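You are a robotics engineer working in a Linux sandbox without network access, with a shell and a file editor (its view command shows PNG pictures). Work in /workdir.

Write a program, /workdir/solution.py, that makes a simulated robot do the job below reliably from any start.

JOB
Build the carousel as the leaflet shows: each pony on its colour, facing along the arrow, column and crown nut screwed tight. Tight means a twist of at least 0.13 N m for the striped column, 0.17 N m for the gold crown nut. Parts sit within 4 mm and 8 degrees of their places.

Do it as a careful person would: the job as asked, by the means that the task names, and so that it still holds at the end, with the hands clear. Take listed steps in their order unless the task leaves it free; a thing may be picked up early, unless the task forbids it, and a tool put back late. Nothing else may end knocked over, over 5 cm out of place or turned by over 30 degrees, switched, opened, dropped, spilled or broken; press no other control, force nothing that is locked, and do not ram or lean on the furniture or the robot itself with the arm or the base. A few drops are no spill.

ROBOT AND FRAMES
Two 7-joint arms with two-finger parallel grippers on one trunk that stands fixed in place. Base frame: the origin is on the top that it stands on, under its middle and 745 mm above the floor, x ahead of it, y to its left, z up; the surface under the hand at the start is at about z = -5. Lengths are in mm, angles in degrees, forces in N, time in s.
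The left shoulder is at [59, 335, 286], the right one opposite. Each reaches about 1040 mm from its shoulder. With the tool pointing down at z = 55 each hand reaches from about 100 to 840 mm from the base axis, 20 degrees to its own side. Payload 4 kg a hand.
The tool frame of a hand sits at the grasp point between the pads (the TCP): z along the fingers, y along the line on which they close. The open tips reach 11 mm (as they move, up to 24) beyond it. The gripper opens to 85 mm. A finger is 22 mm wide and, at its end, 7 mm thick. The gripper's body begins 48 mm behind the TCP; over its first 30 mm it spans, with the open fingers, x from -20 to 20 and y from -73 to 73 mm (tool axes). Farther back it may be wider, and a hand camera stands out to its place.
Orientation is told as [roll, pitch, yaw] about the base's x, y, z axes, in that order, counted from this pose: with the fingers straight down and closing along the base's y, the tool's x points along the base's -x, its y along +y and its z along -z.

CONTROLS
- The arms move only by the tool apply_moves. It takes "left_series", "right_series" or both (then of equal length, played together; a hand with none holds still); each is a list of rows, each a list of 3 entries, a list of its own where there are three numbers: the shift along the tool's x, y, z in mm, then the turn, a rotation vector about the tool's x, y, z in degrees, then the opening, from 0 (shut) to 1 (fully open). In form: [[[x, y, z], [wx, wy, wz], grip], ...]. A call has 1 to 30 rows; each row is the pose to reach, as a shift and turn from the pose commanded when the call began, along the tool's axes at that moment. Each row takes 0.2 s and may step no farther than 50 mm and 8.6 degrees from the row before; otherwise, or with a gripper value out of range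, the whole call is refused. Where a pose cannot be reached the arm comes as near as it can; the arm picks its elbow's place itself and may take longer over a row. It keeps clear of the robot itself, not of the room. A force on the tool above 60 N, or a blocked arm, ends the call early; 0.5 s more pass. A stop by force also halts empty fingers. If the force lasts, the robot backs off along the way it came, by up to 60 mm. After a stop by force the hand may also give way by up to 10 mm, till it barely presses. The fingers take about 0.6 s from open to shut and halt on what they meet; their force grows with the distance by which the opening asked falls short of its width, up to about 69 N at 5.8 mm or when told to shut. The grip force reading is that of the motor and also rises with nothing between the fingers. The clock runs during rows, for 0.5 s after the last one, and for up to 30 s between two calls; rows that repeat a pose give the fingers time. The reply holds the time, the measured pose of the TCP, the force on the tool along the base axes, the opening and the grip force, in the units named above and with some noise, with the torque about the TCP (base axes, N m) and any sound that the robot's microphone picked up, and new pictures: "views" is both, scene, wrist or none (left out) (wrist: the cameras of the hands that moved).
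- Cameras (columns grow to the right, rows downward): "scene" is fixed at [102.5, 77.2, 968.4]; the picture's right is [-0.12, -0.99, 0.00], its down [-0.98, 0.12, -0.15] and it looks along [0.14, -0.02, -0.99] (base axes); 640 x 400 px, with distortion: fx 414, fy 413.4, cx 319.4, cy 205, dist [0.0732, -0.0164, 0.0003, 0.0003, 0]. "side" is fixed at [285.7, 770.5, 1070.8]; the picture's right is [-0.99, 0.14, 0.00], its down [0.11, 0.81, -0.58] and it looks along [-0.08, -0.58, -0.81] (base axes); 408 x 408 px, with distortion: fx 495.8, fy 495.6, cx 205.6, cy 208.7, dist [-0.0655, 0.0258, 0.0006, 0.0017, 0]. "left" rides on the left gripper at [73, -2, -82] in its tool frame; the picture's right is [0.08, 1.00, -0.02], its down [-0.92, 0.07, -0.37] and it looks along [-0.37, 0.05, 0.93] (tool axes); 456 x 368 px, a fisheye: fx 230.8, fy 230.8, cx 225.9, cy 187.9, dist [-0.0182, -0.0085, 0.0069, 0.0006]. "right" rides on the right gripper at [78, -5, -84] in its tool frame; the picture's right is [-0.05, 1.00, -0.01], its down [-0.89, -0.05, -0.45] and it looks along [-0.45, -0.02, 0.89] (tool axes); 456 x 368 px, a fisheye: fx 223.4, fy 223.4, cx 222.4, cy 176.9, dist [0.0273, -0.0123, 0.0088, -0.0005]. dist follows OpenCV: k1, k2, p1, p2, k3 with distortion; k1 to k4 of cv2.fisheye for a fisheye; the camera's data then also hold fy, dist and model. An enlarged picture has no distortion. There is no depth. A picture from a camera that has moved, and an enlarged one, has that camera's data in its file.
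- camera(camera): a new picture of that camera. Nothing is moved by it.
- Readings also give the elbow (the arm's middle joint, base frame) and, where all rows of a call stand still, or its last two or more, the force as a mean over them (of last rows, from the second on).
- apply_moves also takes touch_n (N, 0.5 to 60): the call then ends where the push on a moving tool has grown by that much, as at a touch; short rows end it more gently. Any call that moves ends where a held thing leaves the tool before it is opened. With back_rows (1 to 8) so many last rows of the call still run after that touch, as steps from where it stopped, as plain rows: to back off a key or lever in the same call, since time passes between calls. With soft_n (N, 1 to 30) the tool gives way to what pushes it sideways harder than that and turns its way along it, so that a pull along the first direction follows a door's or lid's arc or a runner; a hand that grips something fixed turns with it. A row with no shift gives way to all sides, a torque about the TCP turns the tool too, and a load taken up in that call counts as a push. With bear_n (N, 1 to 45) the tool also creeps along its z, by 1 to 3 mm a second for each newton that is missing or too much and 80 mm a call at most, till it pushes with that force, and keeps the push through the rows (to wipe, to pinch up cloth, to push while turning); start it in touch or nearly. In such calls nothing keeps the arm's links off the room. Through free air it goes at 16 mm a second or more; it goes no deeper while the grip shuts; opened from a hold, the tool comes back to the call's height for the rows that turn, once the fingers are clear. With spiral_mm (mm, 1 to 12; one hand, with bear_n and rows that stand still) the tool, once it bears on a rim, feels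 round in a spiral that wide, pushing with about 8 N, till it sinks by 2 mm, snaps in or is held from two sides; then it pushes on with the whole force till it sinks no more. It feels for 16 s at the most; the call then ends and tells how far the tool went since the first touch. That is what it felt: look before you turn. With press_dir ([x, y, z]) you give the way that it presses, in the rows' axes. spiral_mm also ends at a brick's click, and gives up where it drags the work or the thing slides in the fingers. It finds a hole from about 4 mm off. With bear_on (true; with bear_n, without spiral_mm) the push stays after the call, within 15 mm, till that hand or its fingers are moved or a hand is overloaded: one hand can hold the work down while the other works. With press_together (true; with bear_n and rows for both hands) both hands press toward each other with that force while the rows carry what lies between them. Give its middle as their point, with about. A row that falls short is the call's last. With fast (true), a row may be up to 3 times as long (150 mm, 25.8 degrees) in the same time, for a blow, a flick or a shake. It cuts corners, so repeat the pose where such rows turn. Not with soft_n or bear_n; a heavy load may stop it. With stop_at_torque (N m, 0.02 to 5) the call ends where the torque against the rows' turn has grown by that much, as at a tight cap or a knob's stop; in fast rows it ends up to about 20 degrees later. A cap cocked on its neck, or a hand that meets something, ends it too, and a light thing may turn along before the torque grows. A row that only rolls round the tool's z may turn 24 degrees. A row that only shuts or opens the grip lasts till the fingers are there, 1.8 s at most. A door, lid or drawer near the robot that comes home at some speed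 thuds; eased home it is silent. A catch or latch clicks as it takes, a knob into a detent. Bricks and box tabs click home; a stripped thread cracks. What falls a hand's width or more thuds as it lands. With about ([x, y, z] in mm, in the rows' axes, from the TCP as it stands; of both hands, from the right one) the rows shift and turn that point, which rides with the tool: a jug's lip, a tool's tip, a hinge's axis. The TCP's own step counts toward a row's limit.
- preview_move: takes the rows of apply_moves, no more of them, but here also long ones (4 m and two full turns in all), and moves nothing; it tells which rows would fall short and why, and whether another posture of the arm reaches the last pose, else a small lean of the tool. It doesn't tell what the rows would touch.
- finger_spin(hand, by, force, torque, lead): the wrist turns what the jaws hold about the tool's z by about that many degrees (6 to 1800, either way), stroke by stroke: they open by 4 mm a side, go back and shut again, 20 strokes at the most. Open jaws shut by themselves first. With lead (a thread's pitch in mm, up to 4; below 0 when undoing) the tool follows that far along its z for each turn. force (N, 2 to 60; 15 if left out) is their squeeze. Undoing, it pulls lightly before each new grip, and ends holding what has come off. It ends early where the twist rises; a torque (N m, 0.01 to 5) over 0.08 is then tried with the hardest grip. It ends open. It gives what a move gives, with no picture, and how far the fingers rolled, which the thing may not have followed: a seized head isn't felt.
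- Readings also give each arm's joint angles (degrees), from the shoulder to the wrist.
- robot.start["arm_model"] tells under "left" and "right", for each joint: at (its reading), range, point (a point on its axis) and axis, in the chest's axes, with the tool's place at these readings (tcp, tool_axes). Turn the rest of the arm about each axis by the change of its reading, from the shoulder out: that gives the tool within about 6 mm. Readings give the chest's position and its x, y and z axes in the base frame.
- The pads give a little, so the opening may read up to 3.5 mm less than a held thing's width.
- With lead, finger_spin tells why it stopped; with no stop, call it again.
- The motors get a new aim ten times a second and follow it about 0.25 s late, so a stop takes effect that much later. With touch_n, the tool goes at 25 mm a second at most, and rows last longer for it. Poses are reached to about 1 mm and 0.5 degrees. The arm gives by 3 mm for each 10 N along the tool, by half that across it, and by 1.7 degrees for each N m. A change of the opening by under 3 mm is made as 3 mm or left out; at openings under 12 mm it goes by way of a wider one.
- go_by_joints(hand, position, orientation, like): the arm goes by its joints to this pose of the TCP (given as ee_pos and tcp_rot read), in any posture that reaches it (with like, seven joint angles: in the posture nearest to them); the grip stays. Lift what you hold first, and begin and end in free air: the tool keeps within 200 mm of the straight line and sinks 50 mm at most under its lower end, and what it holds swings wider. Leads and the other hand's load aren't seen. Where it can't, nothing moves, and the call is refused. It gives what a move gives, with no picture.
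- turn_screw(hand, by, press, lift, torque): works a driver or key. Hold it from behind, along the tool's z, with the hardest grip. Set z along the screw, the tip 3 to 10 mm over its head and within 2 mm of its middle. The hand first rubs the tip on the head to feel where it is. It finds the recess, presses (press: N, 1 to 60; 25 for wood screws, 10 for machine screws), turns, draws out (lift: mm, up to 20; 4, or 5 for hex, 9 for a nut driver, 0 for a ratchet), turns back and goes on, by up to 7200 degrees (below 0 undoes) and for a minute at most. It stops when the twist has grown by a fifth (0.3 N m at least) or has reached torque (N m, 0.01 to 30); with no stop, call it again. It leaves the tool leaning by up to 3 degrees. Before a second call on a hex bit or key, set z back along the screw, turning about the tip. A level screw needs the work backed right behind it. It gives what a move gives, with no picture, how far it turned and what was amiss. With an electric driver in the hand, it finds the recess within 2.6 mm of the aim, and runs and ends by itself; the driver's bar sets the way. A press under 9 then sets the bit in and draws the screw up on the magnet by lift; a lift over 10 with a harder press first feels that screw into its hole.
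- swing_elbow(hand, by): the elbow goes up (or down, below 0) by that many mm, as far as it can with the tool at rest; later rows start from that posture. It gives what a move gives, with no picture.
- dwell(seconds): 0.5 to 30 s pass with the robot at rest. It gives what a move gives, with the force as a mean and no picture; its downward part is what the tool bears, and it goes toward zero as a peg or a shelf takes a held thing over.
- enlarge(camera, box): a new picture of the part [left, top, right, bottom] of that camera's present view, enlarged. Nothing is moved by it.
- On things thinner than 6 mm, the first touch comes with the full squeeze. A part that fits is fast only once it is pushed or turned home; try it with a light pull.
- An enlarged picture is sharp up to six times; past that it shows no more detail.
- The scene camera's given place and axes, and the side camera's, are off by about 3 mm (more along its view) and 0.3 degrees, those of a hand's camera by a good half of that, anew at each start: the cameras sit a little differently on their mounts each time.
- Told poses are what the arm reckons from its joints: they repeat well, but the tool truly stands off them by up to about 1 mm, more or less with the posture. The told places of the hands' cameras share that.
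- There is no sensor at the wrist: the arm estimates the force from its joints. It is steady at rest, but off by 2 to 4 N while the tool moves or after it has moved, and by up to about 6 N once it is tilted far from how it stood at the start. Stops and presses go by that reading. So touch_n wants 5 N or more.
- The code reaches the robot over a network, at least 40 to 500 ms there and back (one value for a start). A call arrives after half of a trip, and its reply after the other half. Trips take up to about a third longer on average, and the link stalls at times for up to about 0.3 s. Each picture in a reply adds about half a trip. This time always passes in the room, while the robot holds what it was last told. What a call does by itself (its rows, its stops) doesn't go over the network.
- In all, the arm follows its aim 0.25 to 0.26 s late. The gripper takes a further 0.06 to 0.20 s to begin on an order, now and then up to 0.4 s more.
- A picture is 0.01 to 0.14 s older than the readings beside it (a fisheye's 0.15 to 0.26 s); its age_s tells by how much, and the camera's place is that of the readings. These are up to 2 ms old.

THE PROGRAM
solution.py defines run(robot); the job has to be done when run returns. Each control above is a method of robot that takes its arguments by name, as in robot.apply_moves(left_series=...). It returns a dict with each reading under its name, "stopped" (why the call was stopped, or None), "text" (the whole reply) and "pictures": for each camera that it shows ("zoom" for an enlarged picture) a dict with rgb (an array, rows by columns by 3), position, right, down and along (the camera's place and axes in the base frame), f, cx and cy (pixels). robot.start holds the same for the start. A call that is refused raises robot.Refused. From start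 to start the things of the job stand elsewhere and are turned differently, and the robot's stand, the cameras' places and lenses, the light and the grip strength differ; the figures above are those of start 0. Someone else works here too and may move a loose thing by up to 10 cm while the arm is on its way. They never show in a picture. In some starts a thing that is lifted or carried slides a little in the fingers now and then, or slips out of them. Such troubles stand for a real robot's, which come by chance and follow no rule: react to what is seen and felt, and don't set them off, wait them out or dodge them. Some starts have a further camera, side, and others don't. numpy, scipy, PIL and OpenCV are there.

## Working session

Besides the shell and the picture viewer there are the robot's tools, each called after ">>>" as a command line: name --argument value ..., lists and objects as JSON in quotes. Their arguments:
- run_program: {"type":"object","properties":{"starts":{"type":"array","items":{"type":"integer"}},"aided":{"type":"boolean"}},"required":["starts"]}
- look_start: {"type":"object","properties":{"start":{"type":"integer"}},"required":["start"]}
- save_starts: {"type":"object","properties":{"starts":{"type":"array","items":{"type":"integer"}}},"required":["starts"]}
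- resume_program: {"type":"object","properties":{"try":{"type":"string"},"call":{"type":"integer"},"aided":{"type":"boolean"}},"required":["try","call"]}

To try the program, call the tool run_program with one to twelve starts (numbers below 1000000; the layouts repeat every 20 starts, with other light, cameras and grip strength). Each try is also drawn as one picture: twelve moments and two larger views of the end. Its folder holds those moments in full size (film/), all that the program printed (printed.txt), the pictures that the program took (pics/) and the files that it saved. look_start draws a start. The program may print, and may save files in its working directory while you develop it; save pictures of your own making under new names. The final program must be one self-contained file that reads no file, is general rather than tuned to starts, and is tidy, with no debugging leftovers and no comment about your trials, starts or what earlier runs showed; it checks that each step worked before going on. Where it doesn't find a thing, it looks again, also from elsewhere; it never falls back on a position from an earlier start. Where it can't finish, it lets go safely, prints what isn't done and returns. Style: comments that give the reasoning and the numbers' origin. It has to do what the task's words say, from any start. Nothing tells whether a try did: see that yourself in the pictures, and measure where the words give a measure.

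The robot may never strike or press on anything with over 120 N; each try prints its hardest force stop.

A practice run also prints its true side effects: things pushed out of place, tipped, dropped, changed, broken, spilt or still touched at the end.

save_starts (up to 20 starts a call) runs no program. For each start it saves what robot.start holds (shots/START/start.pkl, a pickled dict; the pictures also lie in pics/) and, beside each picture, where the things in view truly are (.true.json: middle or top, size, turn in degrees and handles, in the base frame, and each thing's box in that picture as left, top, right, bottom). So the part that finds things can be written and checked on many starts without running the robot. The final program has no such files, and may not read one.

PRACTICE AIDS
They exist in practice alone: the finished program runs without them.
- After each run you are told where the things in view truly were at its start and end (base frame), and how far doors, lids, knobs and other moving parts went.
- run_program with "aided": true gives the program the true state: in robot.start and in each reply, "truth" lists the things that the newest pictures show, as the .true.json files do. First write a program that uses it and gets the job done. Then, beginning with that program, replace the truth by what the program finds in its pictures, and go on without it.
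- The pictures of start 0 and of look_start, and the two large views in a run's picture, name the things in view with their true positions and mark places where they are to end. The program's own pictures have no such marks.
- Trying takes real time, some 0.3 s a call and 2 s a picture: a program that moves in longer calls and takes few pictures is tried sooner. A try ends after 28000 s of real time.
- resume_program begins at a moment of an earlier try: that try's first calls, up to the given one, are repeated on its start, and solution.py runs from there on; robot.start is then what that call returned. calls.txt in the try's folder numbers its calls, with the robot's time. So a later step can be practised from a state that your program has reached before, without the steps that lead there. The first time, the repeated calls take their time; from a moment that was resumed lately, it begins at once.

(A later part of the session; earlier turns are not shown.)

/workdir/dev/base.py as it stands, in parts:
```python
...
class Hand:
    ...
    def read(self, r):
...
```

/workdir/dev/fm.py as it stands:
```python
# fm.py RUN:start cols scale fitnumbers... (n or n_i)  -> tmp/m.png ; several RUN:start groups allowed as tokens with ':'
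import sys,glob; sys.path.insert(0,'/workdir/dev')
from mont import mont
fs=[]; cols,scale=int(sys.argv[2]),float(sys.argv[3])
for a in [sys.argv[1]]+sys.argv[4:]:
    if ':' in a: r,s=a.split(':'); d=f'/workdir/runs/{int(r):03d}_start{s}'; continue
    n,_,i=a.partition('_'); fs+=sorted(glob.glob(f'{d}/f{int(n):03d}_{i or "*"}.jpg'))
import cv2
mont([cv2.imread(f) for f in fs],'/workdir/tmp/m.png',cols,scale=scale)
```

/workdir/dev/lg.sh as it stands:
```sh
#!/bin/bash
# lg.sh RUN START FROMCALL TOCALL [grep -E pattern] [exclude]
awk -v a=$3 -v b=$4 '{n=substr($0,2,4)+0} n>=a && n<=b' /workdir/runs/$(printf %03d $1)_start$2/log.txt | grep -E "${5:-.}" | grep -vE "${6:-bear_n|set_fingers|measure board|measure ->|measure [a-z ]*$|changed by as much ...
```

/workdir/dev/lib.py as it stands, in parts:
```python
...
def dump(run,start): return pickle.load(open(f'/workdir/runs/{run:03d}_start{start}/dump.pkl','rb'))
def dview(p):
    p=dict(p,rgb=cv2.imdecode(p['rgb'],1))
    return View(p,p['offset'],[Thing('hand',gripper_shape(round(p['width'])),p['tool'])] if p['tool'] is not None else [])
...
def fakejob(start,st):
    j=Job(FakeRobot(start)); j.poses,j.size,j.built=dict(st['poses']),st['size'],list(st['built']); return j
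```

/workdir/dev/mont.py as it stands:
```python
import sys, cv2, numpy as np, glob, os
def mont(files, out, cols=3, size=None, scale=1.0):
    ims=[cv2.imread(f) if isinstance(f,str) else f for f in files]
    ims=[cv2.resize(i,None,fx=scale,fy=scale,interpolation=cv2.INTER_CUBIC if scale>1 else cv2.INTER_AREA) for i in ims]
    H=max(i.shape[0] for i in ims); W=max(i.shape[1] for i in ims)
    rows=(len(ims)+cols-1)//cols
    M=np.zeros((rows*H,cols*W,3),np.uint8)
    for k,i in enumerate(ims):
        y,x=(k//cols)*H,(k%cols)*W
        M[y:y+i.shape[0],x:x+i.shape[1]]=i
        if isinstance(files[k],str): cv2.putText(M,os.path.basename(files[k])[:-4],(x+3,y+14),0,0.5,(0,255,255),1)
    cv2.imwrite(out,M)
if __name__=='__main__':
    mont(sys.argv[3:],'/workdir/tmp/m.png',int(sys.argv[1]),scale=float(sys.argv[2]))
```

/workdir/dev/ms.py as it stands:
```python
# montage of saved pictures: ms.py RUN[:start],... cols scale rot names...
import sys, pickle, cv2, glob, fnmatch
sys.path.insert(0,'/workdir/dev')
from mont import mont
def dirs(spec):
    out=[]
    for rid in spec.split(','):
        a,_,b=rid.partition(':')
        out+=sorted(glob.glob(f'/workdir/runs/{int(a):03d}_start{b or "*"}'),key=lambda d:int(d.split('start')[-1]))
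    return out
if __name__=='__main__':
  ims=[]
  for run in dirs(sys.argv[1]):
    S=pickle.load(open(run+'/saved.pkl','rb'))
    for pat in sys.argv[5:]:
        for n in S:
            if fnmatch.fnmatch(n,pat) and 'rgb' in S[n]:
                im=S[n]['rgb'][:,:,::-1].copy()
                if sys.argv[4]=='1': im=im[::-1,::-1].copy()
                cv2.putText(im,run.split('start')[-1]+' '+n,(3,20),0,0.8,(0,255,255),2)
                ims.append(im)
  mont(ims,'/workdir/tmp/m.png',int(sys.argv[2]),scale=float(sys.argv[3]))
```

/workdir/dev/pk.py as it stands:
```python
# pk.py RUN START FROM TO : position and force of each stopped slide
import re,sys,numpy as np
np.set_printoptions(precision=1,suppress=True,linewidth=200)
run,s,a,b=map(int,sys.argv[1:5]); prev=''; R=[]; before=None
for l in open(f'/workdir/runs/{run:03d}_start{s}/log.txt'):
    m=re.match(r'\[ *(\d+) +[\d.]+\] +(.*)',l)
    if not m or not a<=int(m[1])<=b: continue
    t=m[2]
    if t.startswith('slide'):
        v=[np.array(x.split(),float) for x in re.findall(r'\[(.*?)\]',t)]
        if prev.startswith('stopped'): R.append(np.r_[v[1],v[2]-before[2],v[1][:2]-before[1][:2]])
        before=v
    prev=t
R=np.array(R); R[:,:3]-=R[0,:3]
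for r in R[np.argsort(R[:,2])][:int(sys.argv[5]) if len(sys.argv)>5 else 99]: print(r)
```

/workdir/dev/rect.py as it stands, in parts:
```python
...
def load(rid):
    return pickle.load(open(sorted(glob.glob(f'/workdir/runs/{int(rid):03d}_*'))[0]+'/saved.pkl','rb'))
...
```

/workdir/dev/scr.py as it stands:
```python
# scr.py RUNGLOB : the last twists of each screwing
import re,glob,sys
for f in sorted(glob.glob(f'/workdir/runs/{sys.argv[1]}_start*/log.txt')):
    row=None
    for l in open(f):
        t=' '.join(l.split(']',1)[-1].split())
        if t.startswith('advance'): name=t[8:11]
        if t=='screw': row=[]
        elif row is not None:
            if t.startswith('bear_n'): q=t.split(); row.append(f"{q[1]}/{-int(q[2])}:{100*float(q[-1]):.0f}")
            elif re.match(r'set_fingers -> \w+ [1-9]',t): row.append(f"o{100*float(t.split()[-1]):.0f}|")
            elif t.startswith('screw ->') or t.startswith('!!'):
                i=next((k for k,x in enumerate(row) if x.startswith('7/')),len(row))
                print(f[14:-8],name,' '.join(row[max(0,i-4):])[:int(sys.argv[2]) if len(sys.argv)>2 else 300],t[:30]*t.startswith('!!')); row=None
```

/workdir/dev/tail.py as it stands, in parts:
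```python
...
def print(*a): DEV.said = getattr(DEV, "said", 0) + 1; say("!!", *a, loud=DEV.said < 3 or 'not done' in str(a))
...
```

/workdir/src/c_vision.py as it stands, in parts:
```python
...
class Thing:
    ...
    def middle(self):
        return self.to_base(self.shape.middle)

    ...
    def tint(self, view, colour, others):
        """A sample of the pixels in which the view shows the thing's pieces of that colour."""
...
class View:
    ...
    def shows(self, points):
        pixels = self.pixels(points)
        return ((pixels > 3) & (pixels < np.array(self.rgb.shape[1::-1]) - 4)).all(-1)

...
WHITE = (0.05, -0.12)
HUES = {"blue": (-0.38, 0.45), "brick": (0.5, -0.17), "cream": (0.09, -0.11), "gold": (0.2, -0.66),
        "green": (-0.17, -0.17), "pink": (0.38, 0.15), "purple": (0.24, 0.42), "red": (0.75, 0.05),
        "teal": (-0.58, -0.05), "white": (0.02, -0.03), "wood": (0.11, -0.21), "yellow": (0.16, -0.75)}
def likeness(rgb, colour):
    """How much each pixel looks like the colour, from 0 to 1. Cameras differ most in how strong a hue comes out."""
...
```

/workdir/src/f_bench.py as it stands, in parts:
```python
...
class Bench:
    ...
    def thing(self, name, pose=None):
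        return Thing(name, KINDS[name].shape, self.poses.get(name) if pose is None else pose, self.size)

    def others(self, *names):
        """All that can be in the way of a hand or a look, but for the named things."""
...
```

View /workdir/tmp/m.png

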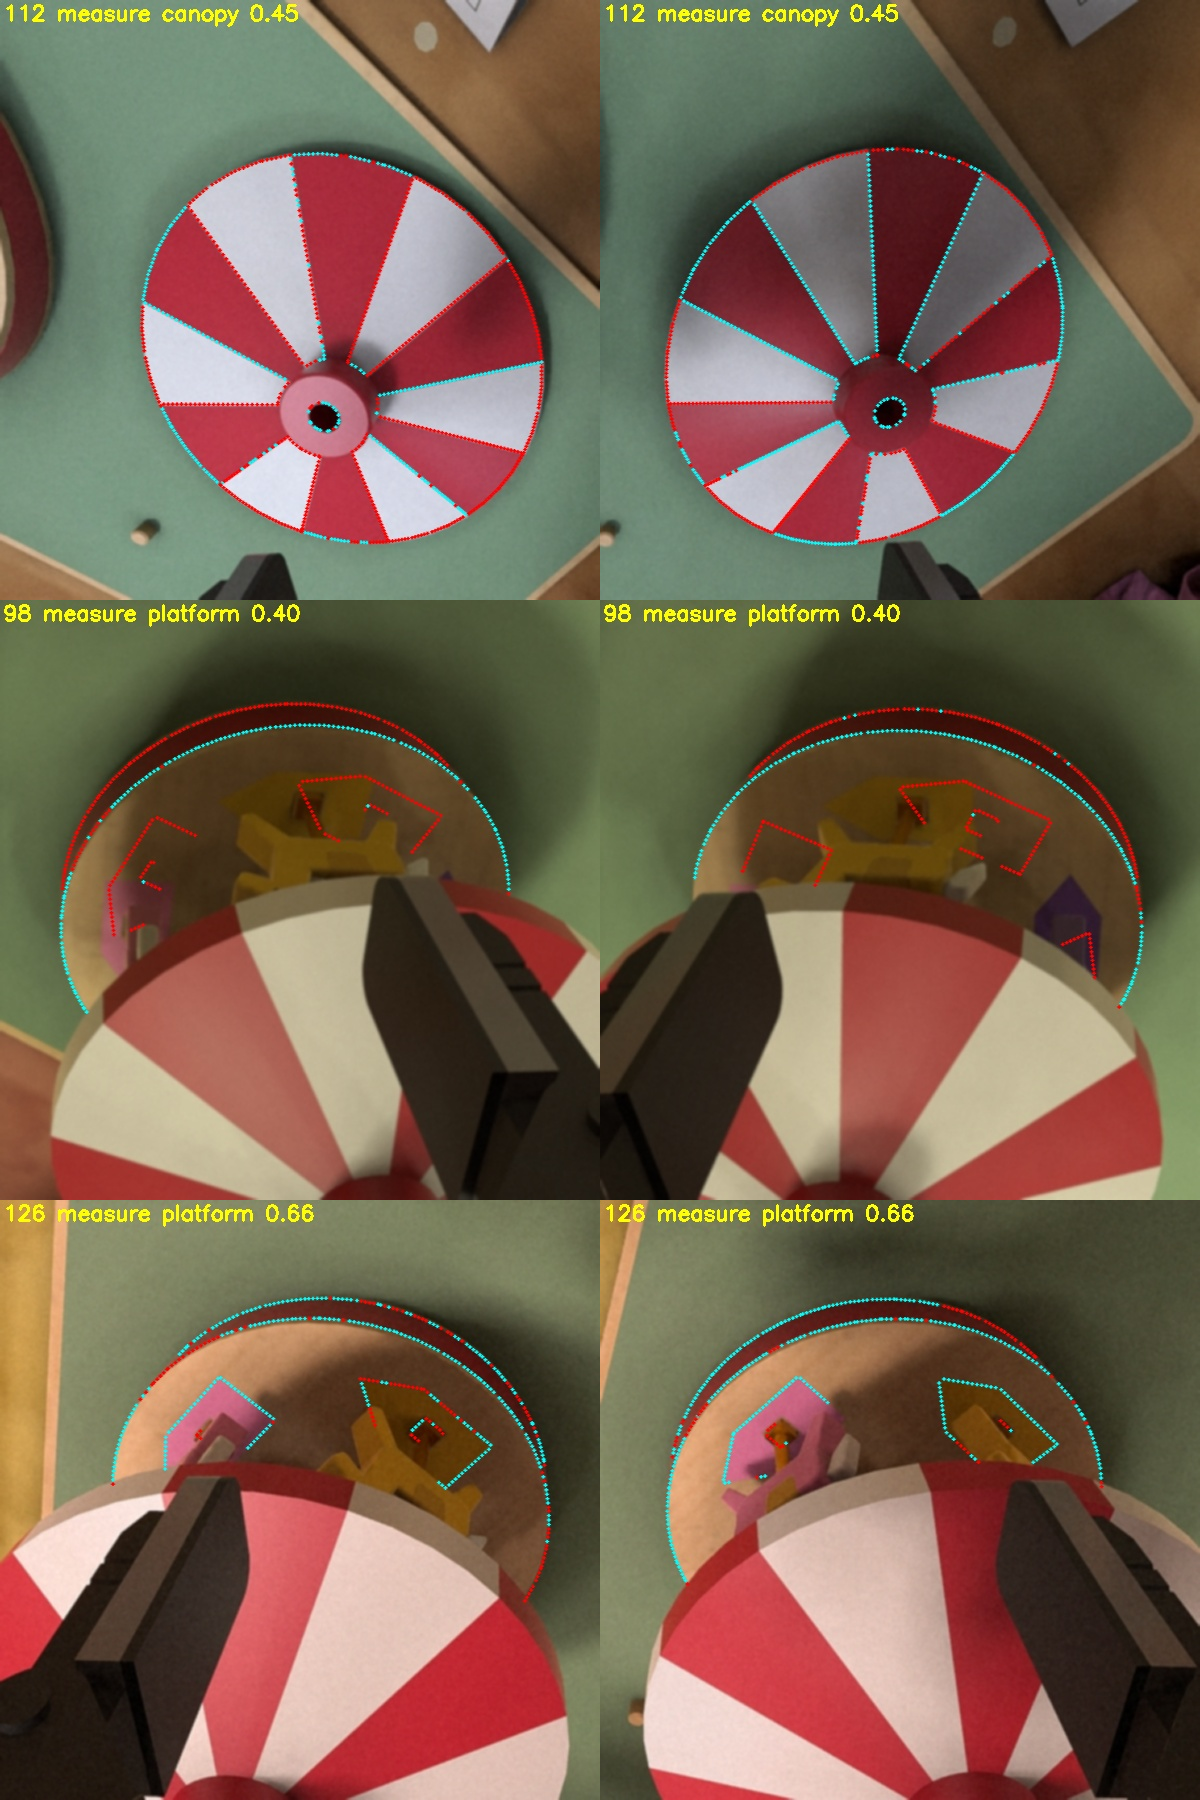

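```bash
cd /workdir && cat > dev/cases.py <<'EOF'
# collects the successful close measurements of earlier runs: (run dir, call, name, state, two views)
exec(open('/workdir/dev/lib.py').read())
import re
out=[]
for d in sorted(glob.glob('/workdir/runs/02[125]_start*/dump.pkl')):
    try: D=pickle.load(open(d,'rb'))['views']
    except Exception as e: print(d,e); continue
    s=int(d.split('/')[-2].split('start')[1]); best={}
    for line in open(d[:-8]+'log.txt'):
        m=re.match(r'\[ *(\d+) .*fit#\d+ measure ([a-z ]+) m=([\d.]+)',line)
        if m and m[2]!='board': best[int(m[1])]=max(best.get(int(m[1]),(0,)),(float(m[3]),m[2]))
    n={}
    for c,(m,nm) in best.items():
        nxt=next((p['state'] for k,p in D.items() if k>c),None)
        if m<0.44 or nxt is None or nm not in nxt['poses'] or n.get(nm,0)>=4: continue
        n[nm]=n.get(nm,0)+1
        out.append((d.split('/')[-2],s,c,nm,m,nxt,[{k:v for k,v in D[k].items() if k not in('state','truth','readings')} for k in [k for k in D if k<=c][-2:]]))
for k in range(4): pickle.dump(out[k::4],open(f'/workdir/tmp/cases{k}.pkl','wb'))
print(len(out))
EOF
python3 dev/cases.py; ls -la tmp/cases*; cat > tmp/t6.py <<'EOF'
exec(open('/workdir/dev/lib.py').read())
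R=[]
for k in (int(sys.argv[1]),int(sys.argv[1])+2):
  for d,s,c,nm,m,st,ps in pickle.load(open(f'/workdir/tmp/cases{k}.pkl','rb')):
    j=fakejob(s,st); th=j.thing(nm); v=dview(ps[0]); others=j.others(nm,'board')
    if not v.shows(th.middle[None])[0]: continue
    row={}
    for col in set(th.shape.colours)-{'nothing'}|{'green'}:
        px=j.thing('board').tint(v,col,others+[th]) if col=='green' else th.tint(v,col,others)
        if len(px)>25:
            r,g,b=np.log(px+10).T; row[col]=(np.median(r-g),np.median(b-g),np.median(px.mean(1)),likeness(px,col).mean())
    R.append((d,ps[0]['side'],nm,m,row))
pickle.dump(R,open(f'/workdir/tmp/tints{sys.argv[1]}.pkl','wb'))
EOF
python3 tmp/t6.py 0 & python3 tmp/t6.py 1; wait; cat > tmp/t7.py <<'EOF'
exec(open('/workdir/dev/lib.py').read())
R=sum((pickle.load(open(f'/workdir/tmp/tints{k}.pkl','rb')) for k in (0,1)),[])
G={}
for d,side,nm,m,row in R:
    if 'green' in row: G.setdefault((d,side),[]).append(row['green'][:2])
G={k:np.median(v,0) for k,v in G.items()}; g0=np.mean(list(G.values()),0); print('green',g0-WHITE,np.std(list(G.values()),0),len(G))
keys=sorted({(nm.split()[-1],c) for d,s,nm,m,row in R for c in row if c not in('green','black')})
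for part,c in keys:
    A=np.array([[*row[c],*(G[d,s]-g0)] for d,s,nm,m,row in R if nm.endswith(part) and c in row and (d,s) in G])
    if len(A)<15: continue
    co=np.linalg.lstsq(np.c_[A[:,4:],np.ones(len(A))],A[:,:2],rcond=None)[0]
    print(f'{part:9}{c:7} n={len(A):3} hue',np.array(HUES[c]),'mean',A[:,:2].mean(0)-WHITE,'sd',A[:,:2].std(0),'sd-green',(A[:,:2]-A[:,4:]).std(0),'coef',co[:2].T.ravel(),'like',np.percentile(A[:,3],[0,5,25,50]))
for part in ('platform','canopy','column','pony','nut','pennant'): print(part,np.percentile([m for d,s,nm,m,row in R if nm.endswith(part)],[0,2,5,25,50]))
EOF
python3 tmp/t7.py
```

```text
825
-rw-r--r-- 1 agent agent 22693128 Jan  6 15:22 tmp/cases0.pkl
-rw-r--r-- 1 agent agent 22400137 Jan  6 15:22 tmp/cases1.pkl
-rw-r--r-- 1 agent agent 22394789 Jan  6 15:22 tmp/cases2.pkl
-rw-r--r-- 1 agent agent 22636451 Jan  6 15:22 tmp/cases3.pkl
green [-0.19 -0.15] [0.05 0.05] 72
canopy   red     n= 99 hue [0.75 0.05] mean [0.96 0.13] sd [0.09 0.14] sd-green [0.09 0.14] coef [ 0.5  -0.27 -0.06  0.57] like [0.51 0.56 0.8  0.94]
canopy   white   n= 99 hue [ 0.02 -0.03] mean [-0.01  0.04] sd [0.05 0.05] sd-green [0.02 0.02] coef [ 0.86  0.01 -0.03  0.87] like [0.24 0.48 0.79 0.9 ]
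column   brick   n= 81 hue [ 0.5  -0.17] mean [ 0.44 -0.11] sd [0.1  0.09] sd-green [0.1  0.08] coef [ 0.62 -0.24 -0.11  0.68] like [0.17 0.54 0.75 0.82]
column   cream   n= 81 hue [ 0.09 -0.11] mean [ 0.08 -0.08] sd [0.06 0.05] sd-green [0.04 0.04] coef [ 1.14 -0.   -0.12  0.69] like [0.42 0.68 0.86 0.92]
column   gold    n= 81 hue [ 0.2  -0.66] mean [ 0.2  -0.73] sd [0.06 0.19] sd-green [0.04 0.17] coef [ 1.01 -0.24  0.06  1.99] like [0.56 0.64 0.85 0.96]
nut      gold    n=131 hue [ 0.2  -0.66] mean [ 0.21 -0.81] sd [0.06 0.13] sd-green [0.04 0.12] coef [ 0.94 -0.23  0.22  1.21] like [0.8  0.89 0.94 0.96]
pennant  blue    n= 65 hue [-0.38  0.45] mean [-0.35  0.48] sd [0.14 0.14] sd-green [0.12 0.12] coef [ 1.17 -0.12  0.01  1.32] like [0.04 0.55 0.82 0.9 ]
pennant  white   n= 66 hue [ 0.02 -0.03] mean [ 0.02 -0.  ] sd [0.07 0.06] sd-green [0.05 0.04] coef [ 0.92 -0.07 -0.11  0.98] like [0.46 0.58 0.86 0.89]
platform pink    n=108 hue [0.38 0.15] mean [0.39 0.26] sd [0.07 0.06] sd-green [0.06 0.05] coef [ 0.82 -0.05  0.11  0.76] like [0.47 0.75 0.9  0.95]
platform purple  n= 94 hue [0.24 0.42] mean [0.27 0.6 ] sd [0.06 0.07] sd-green [0.05 0.07] coef [ 0.9  -0.05 -0.13  0.65] like [0.79 0.88 0.94 0.95]
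platform red     n= 36 hue [0.75 0.05] mean [ 0.61 -0.11] sd [0.09 0.11] sd-green [0.09 0.1 ] coef [ 0.63 -0.23 -0.02  0.84] like [0.1  0.23 0.42 0.65]
platform teal    n= 77 hue [-0.58 -0.05] mean [-0.66  0.02] sd [0.1  0.06] sd-green [0.09 0.04] coef [ 1.17  0.09 -0.09  0.93] like [0.55 0.7  0.86 0.9 ]
platform wood    n=120 hue [ 0.11 -0.21] mean [ 0.12 -0.19] sd [0.05 0.06] sd-green [0.03 0.04] coef [ 0.96 -0.02  0.09  0.9 ] like [0.74 0.84 0.95 0.98]
platform yellow  n= 99 hue [ 0.16 -0.75] mean [ 0.16 -0.86] sd [0.07 0.17] sd-green [0.05 0.17] coef [ 0.98 -0.11  0.21  1.23] like [0.61 0.9  0.95 0.97]
pony     gold    n=323 hue [ 0.2  -0.66] mean [ 0.21 -0.71] sd [0.07 0.18] sd-green [0.05 0.17] coef [ 0.89 -0.09  0.22  1.21] like [0.26 0.63 0.74 0.84]
pony     pink    n= 76 hue [0.38 0.15] mean [0.44 0.18] sd [0.06 0.09] sd-green [0.05 0.08] coef [ 0.68 -0.03  0.09  0.94] like [0.48 0.7  0.87 0.9 ]
pony     purple  n= 83 hue [0.24 0.42] mean [0.25 0.46] sd [0.07 0.12] sd-green [0.05 0.12] coef [ 0.86 -0.21 -0.07  0.49] like [0.62 0.76 0.83 0.88]
pony     teal    n= 90 hue [-0.58 -0.05] mean [-0.55 -0.05] sd [0.15 0.07] sd-green [0.14 0.05] coef [ 1.08  0.06 -0.1   1.02] like [0.13 0.57 0.81 0.88]
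pony     white   n=321 hue [ 0.02 -0.03] mean [ 0.02 -0.01] sd [0.05 0.07] sd-green [0.03 0.05] coef [ 0.87 -0.06  0.07  0.92] like [0.24 0.61 0.78 0.88]
pony     yellow  n= 74 hue [ 0.16 -0.75] mean [ 0.19 -0.83] sd [0.06 0.17] sd-green [0.04 0.16] coef [ 0.76 -0.14  0.51  1.53] like [0.65 0.81 0.91 0.95]
platform [0.51 0.56 0.58 0.69 0.87]
canopy [0.44 0.47 0.56 0.66 0.74]
column [0.52 0.55 0.58 0.69 0.74]
pony [0.5  0.55 0.6  0.68 0.72]
nut [0.47 0.53 0.55 0.65 0.69]
pennant [0.45 0.5  0.52 0.67 0.73]
```

```bash
cd /workdir && python3 dev/scr.py '025_*' 200 2>&1 | head -40; W=150 dev/lg.sh 25 67 620 700 | grep -v "board m" | head -50;  W=150 dev/lg.sh 25 67 700 935 "fit#|plan|!!|put" | head -30
```

```text
620 swing -> right [309.6 -213.6 380.2] yaw 114.9 lean 179.8 q [24. -5. -0. 98. 0. 87. 90.] like [25. -5. 0. 98. -0. 87. 90.]
621 swing -> right [197.9 -569. 379.8] yaw 29.9 lean 179.9 q [-58. -5. 2. 98. 0. 87. 90.] like [-60. -5. 0. 98. -0. 87. 90.]
622 swing -> left [310.1 212.6 379.5] yaw -115.1 lean 179.9 q [22. -5. -3. 98. -0. 87. 90.] like [25. -5. -0. 98. -0. 87. 90.]
623 swing -> left [310.4 225.7 96.] yaw -45.3 lean 179.8 q [22. 18. 0. 135. -0. 27. 23.] like [23. 18. 0. 135. -0. 27. 22.]
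628 fit#110 measure pennant m=0.73 [185.1 228.9 3.] yaw 117.8 lean 89.1 
628 misfit -> pennant [-115.2 -290.7 -160.9] yaw -106.0 lean 89.1
628 plan -> None
628 plan -> right h29.5 tool [214.3 237.7 19.6] yaw 118.0 lean 179.1 to board tool [378. 114.4 29.8] yaw -168.1 lean 166.6 cpu 66
630 swing -> left [310.5 213.6 380.3] yaw -115.0 lean 179.8 q [29. -5. 4. 98. 0. 87. 90.] like [25. -5. -0. 98. -0. 87. 90.]
631 swing -> left [197.9 569.4 379.5] yaw -29.9 lean 179.8 q [-53. -6. 7. 98. 1. 87. 89.] like [-60. -5. -0. 98. -0. 87. 90.]
632 swing -> right [310.5 -212.8 380.4] yaw 114.9 lean 179.7 q [22. -5. -2. 98. 0. 87. 90.] like [25. -5. 0. 98. -0. 87. 90.]
633 swing -> right [214.1 237.3 177.2] yaw 117.9 lean 179.0 q [75. 44. -1. 64. 1. 72. 42.] like [75. 44. -0. 64. 1. 72. 43.]
636 fit#112 sight pennant m=0.26 [186.4 230.4 2.9] yaw 115.6 lean 89.1 
636 fit#113 sight pennant m=0.66 [190.8 225.8 2.7] yaw 115.5 lean 88.5 
638 sl [-1.1 0.1 -11.4] [221.1 233.3 34.1] yaw 115.9 lean 179.0 F [-2. -2.1 3.1] T 0.03 w 65.9
642 swing -> right [355.1 -34.4 227.3] yaw 135.0 lean 179.9 q [46. 19. 1. 98. -0. 62. 91.] like [45. 19. 0. 98. -0. 62. 90.]
648 fit#114 measure canopy m=0.74 [303.1 -60.3 102.7] yaw -136.3 lean 0.2 
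649 swing -> right [238.4 37.3 197.5] yaw 90.1 lean 179.8 q [66. 20. 2. 103. -1. 57. 27.] like [64. 20. -0. 103. -0. 57. 26.]
655 fit#116 measure platform m=0.67 [302.8 -59.9 26.1] yaw -135.9 lean 1.0 
655 advance pennant
656 swing -> right [310.4 -213.8 379.7] yaw 114.7 lean 179.9 q [29. -5. 4. 98. 0. 87. 89.] like [25. -5. 0. 98. -0. 87. 90.]
657 swing -> right [197.7 -569.4 379.9] yaw 30.2 lean 179.9 q [-55. -5. 5. 98. 0. 87. 90.] like [-60. -5. 0. 98. -0. 87. 90.]
658 swing -> left [309.9 212.9 379.7] yaw -114.9 lean 179.7 q [19. -5. -6. 98. -0. 87. 90.] like [25. -5. -0. 98. -0. 87. 90.]
659 swing -> left [315.5 222.5 88.8] yaw -45.1 lean 179.7 q [23. 20. 0. 135. -0. 26. 23.] like [23. 20. 0. 135. -0. 25. 22.]
664 fit#118 measure pennant m=0.81 [188.2 227.8 5.7] yaw 117.1 lean 88.4 
664 misfit -> pennant [-118.8 -286. -158.7] yaw -107.2 lean 88.4
664 plan -> left h53 tool [238.6 254. 29.2] yaw 27.5 lean 153.6 to nut tool [318.6 -44.7 221.8] yaw -136.2 lean 118.0 cpu 71
666 swing -> left [238.6 254.2 66.6] yaw 27.4 lean 153.7 q [2. 31. 0. 134. -20. 40. -11.] like [2. 31. 0. 133. -20. 41. -12.]
668 fit#120 sight pennant m=0.68 [186.7 226.3 5.7] yaw 115.8 lean 88.3 
668 fit#121 sight pennant m=0.68 [186.5 226.2 5.6] yaw 115.6 lean 88.2 
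671 sl [-0. -0. -2.9] [237.7 251.2 30.1] yaw 26.1 lean 153.6 F [1.9 0.5 0.4] T -0.02 w 18.9
673 put 
675 REFUSED go_by_joints it found no way there; nothing moved {'position': array([320., -43., 256.]), 'orientation': array([-0., 62., 44.]), 'like': a
676 swing -> left [288. 103.4 264.] yaw -54.5 lean 136.6 q [12. 21. -2. 106. -32. 84. 55.] like [14. 21. 1. 106. -33. 85. 56.]
677 swing -> left [319.7 -43.2 256.] yaw -135.7 lean 118.2 q [20. 38. -3. 95. -53. 85. 137.] like [22. 38. 0. 95. -54. 87. 138.]
679 fit#122 check_load pennant m=0.56 [302.6 -59.6 198.1] yaw -61.2 lean 0.5 
679 fit#123 check_load pennant m=0.53 [301.5 -60.3 194.1] yaw -61.0 lean 0.6 
679 fit#124 aim nut m=0.28 [303.5 -59.5 147.5] yaw -135.2 lean 0.0 
679 fit#125 aim nut m=0.29 [303.6 -59.6 147.5] yaw -134.7 lean 0.0 
683 sl [0. 0.1 -29.4] [319.4 -43.5 238.1] yaw -136.2 lean 118.6 F [1.7 0.3 -1.1] T -0.15 w 11.5
688 sl [-0.3 -0.5 -29.2] [320.8 -42.9 237.9] yaw -135.6 lean 118.5 F [1.1 1.2 -0.2] T 0.01 w 11.5
693 sl [0.2 -0.2 -29.1] [319.8 -42.2 237.8] yaw -135.9 lean 118.4 F [0.5 1.1 -0.8] T -0.03 w 11.5
698 sl [0.1 0.3 -29.3] [318.8 -42.7 238.] yaw -135.6 lean 118.7 F [1.4 0.3 -0.9] T -0.05 w 11.5
723 plan -> left h53 tool [321.7 -41.8 209.1] yaw -135.5 lean 118.6 to board tool [362.6 158.2 61.8] yaw 119.3 lean 118.7 cpu 72
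723 put 
731 fit#126 check_load pennant m=0.60 [351.8 176.7 35.5] yaw -166.8 lean 2.0 
731 fit#127 check_load pennant m=0.60 [351.1 178.3 33.] yaw -166.5 lean 1.2 
731 fit#128 aim board m=0.76 [317.9 -52.6 1.8] yaw -76.2 lean 0.0 
731 fit#129 aim board m=0.76 [317.9 -52.6 1.8] yaw -76.2 lean 0.0 
915 plan -> left h53 tool [366.4 158.4 72.4] yaw 121.3 lean 116.9 to board tool [239.8 251.6 28.9] yaw 27.8 lean 154.5 cpu 73
915 put 
921 fit#130 check_load pennant m=0.49 [188.5 226.8 25.8] yaw 116.6 lean 91.1 
921 fit#131 check_load pennant m=0.49 [188.5 226.8 25.8] yaw 116.6 lean 91.1 
927 !! nothing bears the pennant
934 fit#132 measure canopy m=0.72 [300.1 -62.2 103.8] yaw -136.1 lean 0.4 
```

```bash
cd /workdir && python3 dev/pk.py 25 67 679 723; python3 dev/pk.py 25 67 731 915 40; W=160 dev/lg.sh 25 67 921 980 "sl|fit#|plan|!!|SOUND" | head -30; python3 dev/fm.py 25:67 3 0.7 122 123 124 126 128 130; cat dev/scr.py | head -30
```

```text
[ 0.4  1.3 -0.3  0.1  0.3  0.8 -0.3 -0.3]
[ 1.4  0.6 -0.2  0.3  0.5  1.   0.2  0.1]
[-0.8 -0.3 -0.2 -0.1  0.3  1.2  0.1  0.1]
[-0.6  0.8 -0.1 -0.1 -0.1  0.3 -0.2 -0.2]
[ 1.1 -0.6 -0.1 -0.3 -0.8  1.   0.   0.2]
[-0.9 -0.1 -0.1  0.   0.2  0.5 -0.4  0.5]
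[ 1.8  0.  -0.1  0.1  0.6  0.6 -0.5 -0.4]
[ 0.   0.   0.  -0.2  0.   0.9  0.   0.2]
[ 0.5  0.6 -0.2 -0.2  0.2  0.4  0.2 -0.1]
[ 0.   0.   0.  -0.3  0.2  1.3  0.2  0.4]
[ 1.2 -0.4  0.  -0.1  0.3  0.7 -0.3 -0.2]
[ 0.5  0.4  0.  -0.4  0.1  0.8  0.5 -0.9]
[-0.5 -1.   0.   0.5  0.7  1.2  0.2  0.2]
[-2.2 -0.1  0.  -0.1 -0.3  0.9  0.   0.4]
[ 0.6  1.9  0.1  0.   0.   1.4 -0.4  0.5]
[-1.5 -1.6  0.1 -0.2  0.   1.3  0.7  0.6]
[-1.2 -2.9  0.1  0.   0.3  0.6 -0.9 -0.7]
[ 0.1  1.3  0.1 -0.1  0.6  0.7  0.3  0.1]
[-2.2  1.9  0.1 -0.1  0.5  1.3 -0.1  0. ]
[ 1.1  3.1  0.1  0.2 -0.2  0.9  0.4 -0.2]
[-0.2  2.5  0.2 -0.8  0.5  1.3  0.5  0.2]
[ 2.2  1.3  0.2 -0.2 -0.1  1.   0.2  0.5]
[-1.2 -0.4  0.2  0.1  0.7  0.6  0.1 -0.5]
[ 0.9 -1.3  0.2  0.  -0.1  1.  -0.1  0.5]
[-3.1 -0.3  0.2  0.1  0.2  0.7  0.5 -0.4]
[-1.   0.9  0.2 -0.1 -0.2  0.7  0.7  0.7]
[ 1.2  2.   0.2 -0.7 -0.2  0.4  0.   0.1]
[ 1.1 -3.2  0.2  0.6 -0.1  0.9 -0.1 -0.1]
[-2.6  0.7  0.2 -0.7 -0.1  0.4  0.7 -1. ]
[-2.1 -3.2  0.2 -0.3  0.2  1.1  0.6  0. ]
[ 3.  -1.5  0.2  0.7  0.4  0.3  0.3 -0.5]
[-0.2 -3.6  0.2 -0.3  0.3  0.7  0.4 -0.1]
[ 2.3  0.8  0.3 -0.2  0.6  0.9 -0.2 -0.2]
[ 2.8  1.6  0.3 -0.4 -0.2  0.4  0.9  0.4]
[-0.2 -2.7  0.3  0.  -0.3  0.6  0.5 -1. ]
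[ 4.  -0.9  0.3  0.6  0.1  0.9  0.2 -0.3]
[-2.4 -2.6  0.3 -0.2  0.3  0.6 -0.2 -0.3]
[-0.8  2.7  0.3 -0.2  0.   1.   0.3 -0.6]
[ 2.6 -0.6  0.3 -0.9  0.3  1.4  0.   0.5]
[2.4 0.1 0.3 0.4 0.4 0.9 0.  0. ]
[ 2.7 -2.8  0.4  0.6 -0.1  0.6  0.3 -0.4]
[ 0.5 -4.5  0.4  0.7 -0.2  0.1 -0.9 -0.5]
[ 1.7 -3.1  0.4  0.   0.9  0.7  0.4 -0.3]
[-0.9  2.3  0.5 -0.2  0.5  1.8  0.1 -0.3]
[-2.5 -1.2  0.5 -0.5  0.1  1.   0.3 -0.1]
921 fit#130 check_load pennant m=0.49 [188.5 226.8 25.8] yaw 116.6 lean 91.1 
921 fit#131 check_load pennant m=0.49 [188.5 226.8 25.8] yaw 116.6 lean 91.1 
925 sl [0.3 0.4 -52.9] [238.5 250.8 31.3] yaw 27.1 lean 157.3 F [1.7 1.6 -0.1] T 0.14 w 11.5
927 !! nothing bears the pennant
934 fit#132 measure canopy m=0.72 [300.1 -62.2 103.8] yaw -136.1 lean 0.4 
940 fit#134 measure platform m=0.75 [299.6 -61.2 26.4] yaw -135.9 lean 1.0 
947 fit#136 measure pennant m=0.78 [186.6 229.1 4.8] yaw 116.6 lean 89.3 
947 plan -> left h22 tool [209.6 240.7 27.] yaw 26.7 lean 152.7 to nut tool [305.4 -40.1 190.8] yaw -105.4 lean 118.0 cpu 79
951 fit#138 sight pennant m=0.68 [185. 226.9 4.9] yaw 113.9 lean 89.3 
951 fit#139 sight pennant m=0.66 [184.6 226.7 4.7] yaw 114.0 lean 89.1 
954 sl [0.4 0.1 -5.] [208.1 237.4 30.1] yaw 24.1 lean 153.2 F [1.1 1.5 0.4] T 0.10 w 12.5
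962 fit#140 check_load pennant m=0.53 [298.3 -60.6 197.6] yaw -28.5 lean 2.0 
962 fit#141 check_load pennant m=0.57 [298.9 -58.9 198.9] yaw -28.3 lean 1.6 
962 fit#142 aim nut m=0.23 [299.4 -60. 147.8] yaw -135.8 lean 0.0 
962 fit#143 aim nut m=0.03 [296.9 -70.7 147.8] yaw -135.8 lean 0.0 
966 sl [0.6 -0.7 -18.] [306.8 -36.8 195.] yaw -109.8 lean 119.0 F [1.1 -0.4 0.6] T -0.22 w 5.8
976 fit#144 measure pennant m=0.74 [299.8 -59.8 164.2] yaw -32.2 lean 1.9 
976 fit#146 misfit nut m=0.45 [300.2 -59.4 148.2] yaw -135.6 lean 0.0 
976 plan -> left h53 tool [301.9 -61.1 237.2] yaw -2.1 lean 178.1 to nut tool [300.2 -59.4 238.3] yaw -2.2 lean 180.0 cpu 81
980 fit#147 sight pennant m=0.63 [298.4 -61. 164.3] yaw -31.8 lean 2.0 
980 fit#148 sight pennant m=0.62 [298.3 -61.1 164.2] yaw -31.7 lean 2.1 
# scr.py RUNGLOB : the last twists of each screwing
import re,glob,sys
for f in sorted(glob.glob(f'/workdir/runs/{sys.argv[1]}_start*/log.txt')):
    row=None
    for l in open(f):
        t=' '.join(l.split(']',1)[-1].split())
        if t.startswith('advance'): name=t[8:11]
        if t=='screw': row=[]
        elif row is not None:
            if t.startswith('bear_n'): q=t.split(); row.append(f"{q[1]}/{-int(q[2])}:{100*float(q[-1]):.0f}")
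            elif re.match(r'set_fingers -> \w+ [1-9]',t): row.append(f"o{100*float(t.split()[-1]):.0f}|")
            elif t.startswith('screw ->') or t.startswith('!!'):
                i=next((k for k,x in enumerate(row) if x.startswith('7/')),len(row))
                print(f[14:-8],name,' '.join(row[max(0,i-4):])[:int(sys.argv[2]) if len(sys.argv)>2 else 300],t[:30]*t.startswith('!!')); row=None
```

View /workdir/tmp/m.png

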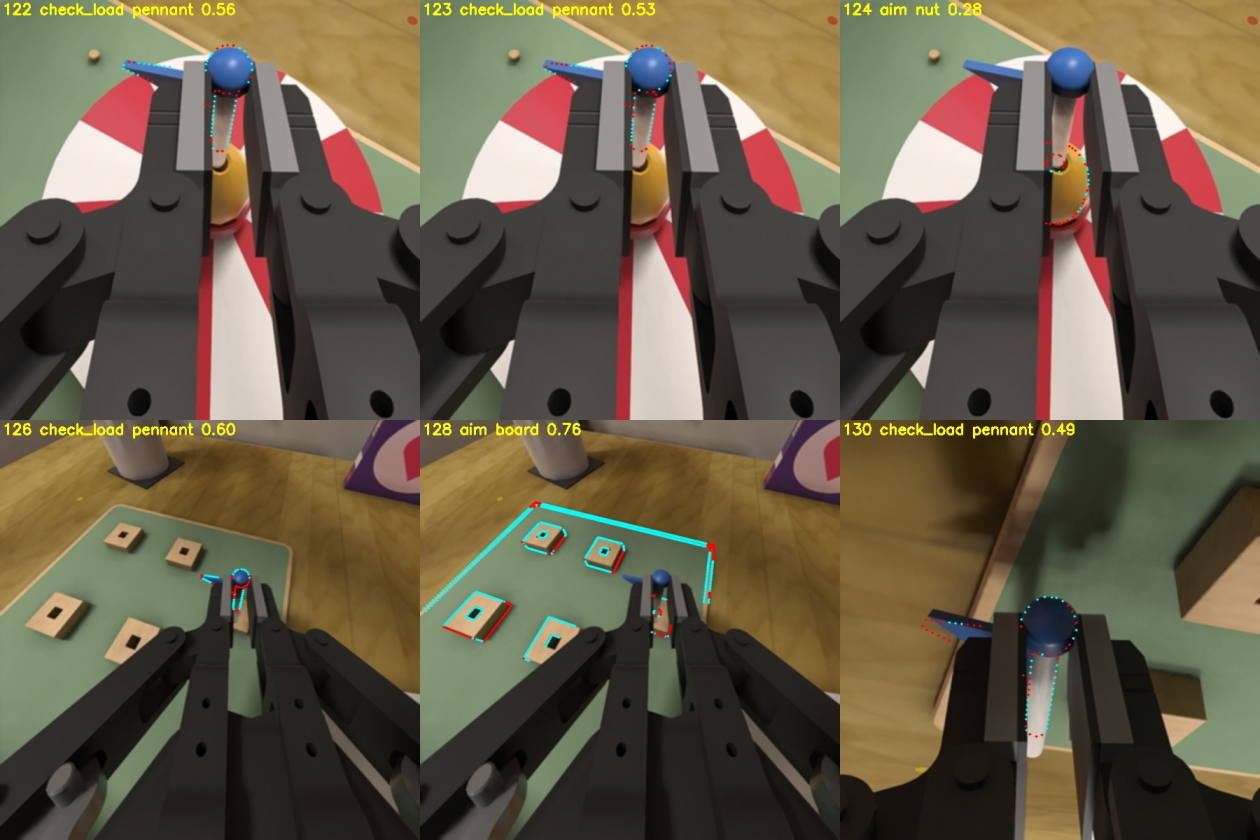

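```bash
cd /workdir && python3 dev/scr.py '025' 230 2>&1 | sed 's/025_start//'
```

```text
64 col 9/-8:14 9/-8:24 o16| o16| 7/-15:-8 o-6| o-6| 9/-8:13 9/-8:4 9/-8:6 9/-8:1 9/-8:2 9/-8:-1 9/-8:-4 9/-8:5 9/-8:13 9/-8:21 9/-8:15 9/-8:9 9/-8:7 9/-8:15 9/-8:16 9/-8:16 9/-8:29 o6| o6| 7/-15:34 o4| 
64 nut 9/-8:13 9/-8:23 o6| o6| 7/-15:11 o20| o20| 9/-8:16 9/-8:5 9/-8:10 9/-8:13 9/-8:3 9/-8:25 o28| o28| 7/-15:2 o1| o1| 9/-8:9 9/-8:-3 9/-8:1 9/-8:4 9/-8:19 o16| o16| 7/-15:33 o7| o7| 4/-8:48 o16| 
65 col 9/-8:4 9/-8:13 o8| o8| 7/-15:-6 o-7| o-7| 9/-8:0 9/-8:-3 9/-8:8 9/-8:2 9/-8:18 o13| o13| 7/-15:13 o7| o7| 4/-8:12 o0| o0| 12/-15:-2 o-3| o-3| 9/-8:-5 9/-8:-5 9/-8:-11 9/-8:14 o5| o5| 7/-15:-4 o-4| o-4| 9/-8:0 9/-8:8 9/-8:-9 9/-8:1 
65 nut 9/-8:-6 9/-8:0 o-8| o-8| 7/-15:-6 o-15| o-15| 9/-8:-11 9/-8:-11 9/-8:-16 9/-8:-8 9/-8:-14 9/-8:2 o-7| o-7| 7/-15:6 o1| o1| 4/-8:35 o-14| o-14| 12/-15:46 o-9| 
66 col 9/-8:5 9/-8:19 o10| o10| 7/-15:5 o5| o5| 9/-8:4 9/-8:11 9/-8:11 9/-8:-1 9/-8:3 9/-8:0 9/-8:-4 9/-8:16 o4| o4| 7/-15:-7 o-4| o-4| 9/-8:-2 9/-8:8 9/-8:-4 9/-8:-2 9/-8:-5 9/-8:5 9/-8:9 9/-8:-7 9/-8:-12 9/-8:-3 9/-8:9 9/-8:4 9/-8:2 9/ 
66 nut 9/-8:17 9/-8:23 o21| o21| 7/-15:13 o15| o15| 9/-8:16 9/-8:20 9/-8:25 o10| o10| 7/-15:13 o4| o4| 4/-8:10 o12| o12| 9/-8:20 9/-8:4 9/-8:15 9/-8:8 9/-8:18 9/-8:27 o21| o21| 7/-15:22 o23| o23| 9/-8:27 o25| o25| 7/-15:15 o16| o16| 9/-8 
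67 col 9/-8:12 9/-8:16 o13| o13| 7/-15:17 o16| o16| 9/-8:7 9/-8:7 9/-8:2 9/-8:15 9/-8:20 o21| o21| 7/-15:4 o3| o3| 9/-8:10 9/-8:6 9/-8:-2 9/-8:14 9/-8:7 9/-8:9 9/-8:18 o-6| o-6| 7/-15:20 o-6| 
67 nut 6/-43:4 9/-8:16 o13| o13| 7/-15:1 o-4| o-4| 9/-8:20 o18| o18| 7/-15:16 o7| o7| 4/-8:18 o9| o9| 12/-15:4 o3| o3| 9/-8:14 9/-8:13 9/-8:20 o15| o15| 7/-15:-6 o-6| o-6| 9/-8:0 9/-8:-9 9/-8:-6 9/-8:-3 9/-8:6 9/-8:17 o8| o8| 7/-15:4 o2| 
68 col 9/-8:-15 9/-8:13 o7| o7| 7/-15:-11 o-11| o-11| 9/-8:3 9/-8:-6 9/-8:-2 9/-8:4 9/-8:2 9/-8:0 9/-8:-3 9/-8:1 9/-8:7 9/-8:10 9/-8:-4 9/-8:5 9/-8:-10 9/-8:8 9/-8:2 9/-8:11 9/-8:1 9/-8:-1 9/-8:-6 9/-8:-10 9/-8:-9 9/-8:-2 9/-8:-2 9/-8:-9 
68 nut 9/-8:2 9/-8:16 o5| o5| 7/-15:-4 o-1| o-1| 9/-8:-7 9/-8:1 9/-8:1 9/-8:9 9/-8:7 9/-8:0 9/-8:1 9/-8:-6 9/-8:-4 9/-8:-9 9/-8:9 9/-8:-3 9/-8:5 9/-8:0 9/-8:-7 9/-8:-7 9/-8:-5 9/-8:6 9/-8:10 9/-8:8 9/-8:1 9/-8:6 9/-8:6 9/-8:3 9/-8:-4 9/- 
69 col 9/-8:-6 9/-8:8 o-1| o-1| 7/-15:-10 o-8| o-8| 9/-8:-4 9/-8:-16 9/-8:-1 9/-8:-3 9/-8:1 9/-8:-8 9/-8:-17 9/-8:5 o-11| o-11| 7/-15:0 o-6| o-6| 4/-8:5 o9| o9| 9/-8:-7 9/-8:-5 9/-8:-17 9/-8:-17 9/-8:-18 9/-8:-3 9/-8:-7 9/-8:1 9/-8:-9 9/ 
69 nut 9/-8:-5 9/-8:8 o4| o4| 7/-15:-13 o-13| o-13| 9/-8:-1 9/-8:-10 9/-8:-19 9/-8:-21 9/-8:-11 9/-8:-8 9/-8:-9 9/-8:-13 9/-8:-19 9/-8:-14 9/-8:-7 9/-8:-2 9/-8:-9 9/-8:-14 9/-8:-19 9/-8:-11 9/-8:-6 9/-8:-15 9/-8:-6 9/-8:-6 9/-8:-10 9/-8: 
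70 col 9/-8:16 9/-8:23 o21| o21| 7/-15:-7 o-5| o-5| 9/-8:18 9/-8:23 o15| o15| 7/-15:21 o21| o21| 9/-8:-3 9/-8:6 9/-8:6 9/-8:10 9/-8:1 9/-8:19 9/-8:-2 9/-8:0 9/-8:8 9/-8:10 9/-8:8 9/-8:-5 9/-8:10 9/-8:11 9/-8:14 9/-8:14 9/-8:-2 9/-8:-7 9/ 
70 nut 6/-43:29 9/-8:33 o28| o28| 7/-15:29 o33| o33| 9/-8:11 9/-8:-4 9/-8:5 9/-8:-2 9/-8:-8 9/-8:-6 9/-8:12 9/-8:16 9/-8:19 9/-8:23 9/-8:16 9/-8:-5 9/-8:5 9/-8:-1 9/-8:10 9/-8:4 9/-8:2 9/-8:5 9/-8:13 9/-8:9 9/-8:17 9/-8:24 o21| o21| 7/-1 
71 col 9/-8:-7 9/-8:10 o-4| o-4| 7/-15:-7 o-3| o-3| 9/-8:-10 9/-8:-6 9/-8:-8 9/-8:-10 9/-8:-2 9/-8:-6 9/-8:-5 9/-8:-1 9/-8:4 9/-8:1 9/-8:-2 9/-8:9 o5| o5| 7/-15:-17 o-13| o-13| 9/-8:3 9/-8:0 9/-8:7 9/-8:-3 9/-8:-6 9/-8:-1 9/-8:-1 9/-8:2  
71 nut 9/-8:-4 9/-8:13 o-4| o-4| 7/-15:4 o-7| o-7| 4/-8:5 o4| o4| 9/-8:-6 9/-8:-6 9/-8:-9 9/-8:4 9/-8:-7 9/-8:0 9/-8:4 9/-8:0 9/-8:7 9/-8:-9 9/-8:-12 9/-8:1 9/-8:-7 9/-8:-11 9/-8:-2 9/-8:4 9/-8:0 9/-8:5 9/-8:3 9/-8:11 o7| o7| 7/-15:-6 o- 
72 col 9/-8:-20 9/-8:1 o-2| o-2| 7/-15:-18 o-13| o-13| 9/-8:5 o2| o2| 7/-15:-1 o-13| o-13| 4/-8:-6 o-14| o-14| 9/-8:-20 9/-8:-20 9/-8:-8 9/-8:0 o-11| o-11| 7/-15:-23 o-25| o-25| 9/-8:-3 9/-8:2 o-9| o-9| 7/-15:22 o-3| o-3| 4/-8:31 o-12| 
72 nut 9/-8:-14 9/-8:0 o-2| o-2| 7/-15:-1 o3| o3| 9/-8:-1 o-5| o-5| 7/-15:-22 o-17| o-17| 9/-8:4 o-9| o-9| 7/-15:45 o-7| o-7| 4/-8:24 o-17| 
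73 col 9/-8:4 9/-8:10 o3| o3| 7/-15:-5 o-4| o-4| 9/-8:4 9/-8:-3 9/-8:-8 9/-8:2 9/-8:1 9/-8:5 9/-8:-14 9/-8:-2 9/-8:-1 9/-8:4 9/-8:0 9/-8:9 9/-8:3 9/-8:-15 9/-8:5 9/-8:-3 9/-8:7 9/-8:-1 9/-8:4 9/-8:-2 9/-8:-4 9/-8:4 9/-8:-2 9/-8:-5 9/-8:1 
73 nut 9/-8:-10 9/-8:1 o-13| o-13| 7/-15:-13 o-20| o-20| 9/-8:-16 9/-8:-4 9/-8:-8 9/-8:-7 9/-8:-8 9/-8:-2 9/-8:-12 9/-8:-25 9/-8:-1 9/-8:-22 9/-8:0 9/-8:-12 9/-8:3 o-11| o-11| 7/-15:-25 o-23| o-23| 9/-8:-5 9/-8:3 o0| o0| 7/-15:-14 o-5| o 
78 col 9/-8:-11 9/-8:10 o6| o6| 7/-15:-15 o-14| o-14| 9/-8:-6 9/-8:-3 9/-8:9 o18| o18| 7/-15:-7 o-8| o-8| 9/-8:-22 9/-8:-2 9/-8:6 o-3| o-3| 7/-15:-2 o-20| o-20| 4/-8:26 o-7| o-7| 12/-15:50 o-3| 
79 col 9/-8:-7 9/-8:10 o1| o1| 7/-15:-4 o-2| o-2| 9/-8:-8 9/-8:-6 9/-8:-2 9/-8:-1 9/-8:-7 9/-8:-6 9/-8:-10 9/-8:-6 9/-8:-5 9/-8:-4 9/-8:8 o6| o6| 7/-15:2 o2| o2| 9/-8:6 9/-8:-1 9/-8:-4 9/-8:2 9/-8:7 o2| o2| 7/-15:0 o3| o3| 9/-8:8 o-7| o- 
79 nut 9/-8:-16 9/-8:0 o-22| o-22| 7/-15:-14 o-25| o-25| 4/-8:4 o3| o3| 9/-8:6 o-10| o-10| 7/-15:-11 o-2| o-2| 9/-8:-36 9/-8:-6 9/-8:-12 9/-8:-7 9/-8:-19 9/-8:-17 9/-8:-15 9/-8:-16 9/-8:-11 9/-8:0 o-36| o-36| 7/-15:-16 o-14| o-14| 4/-8:- 
```

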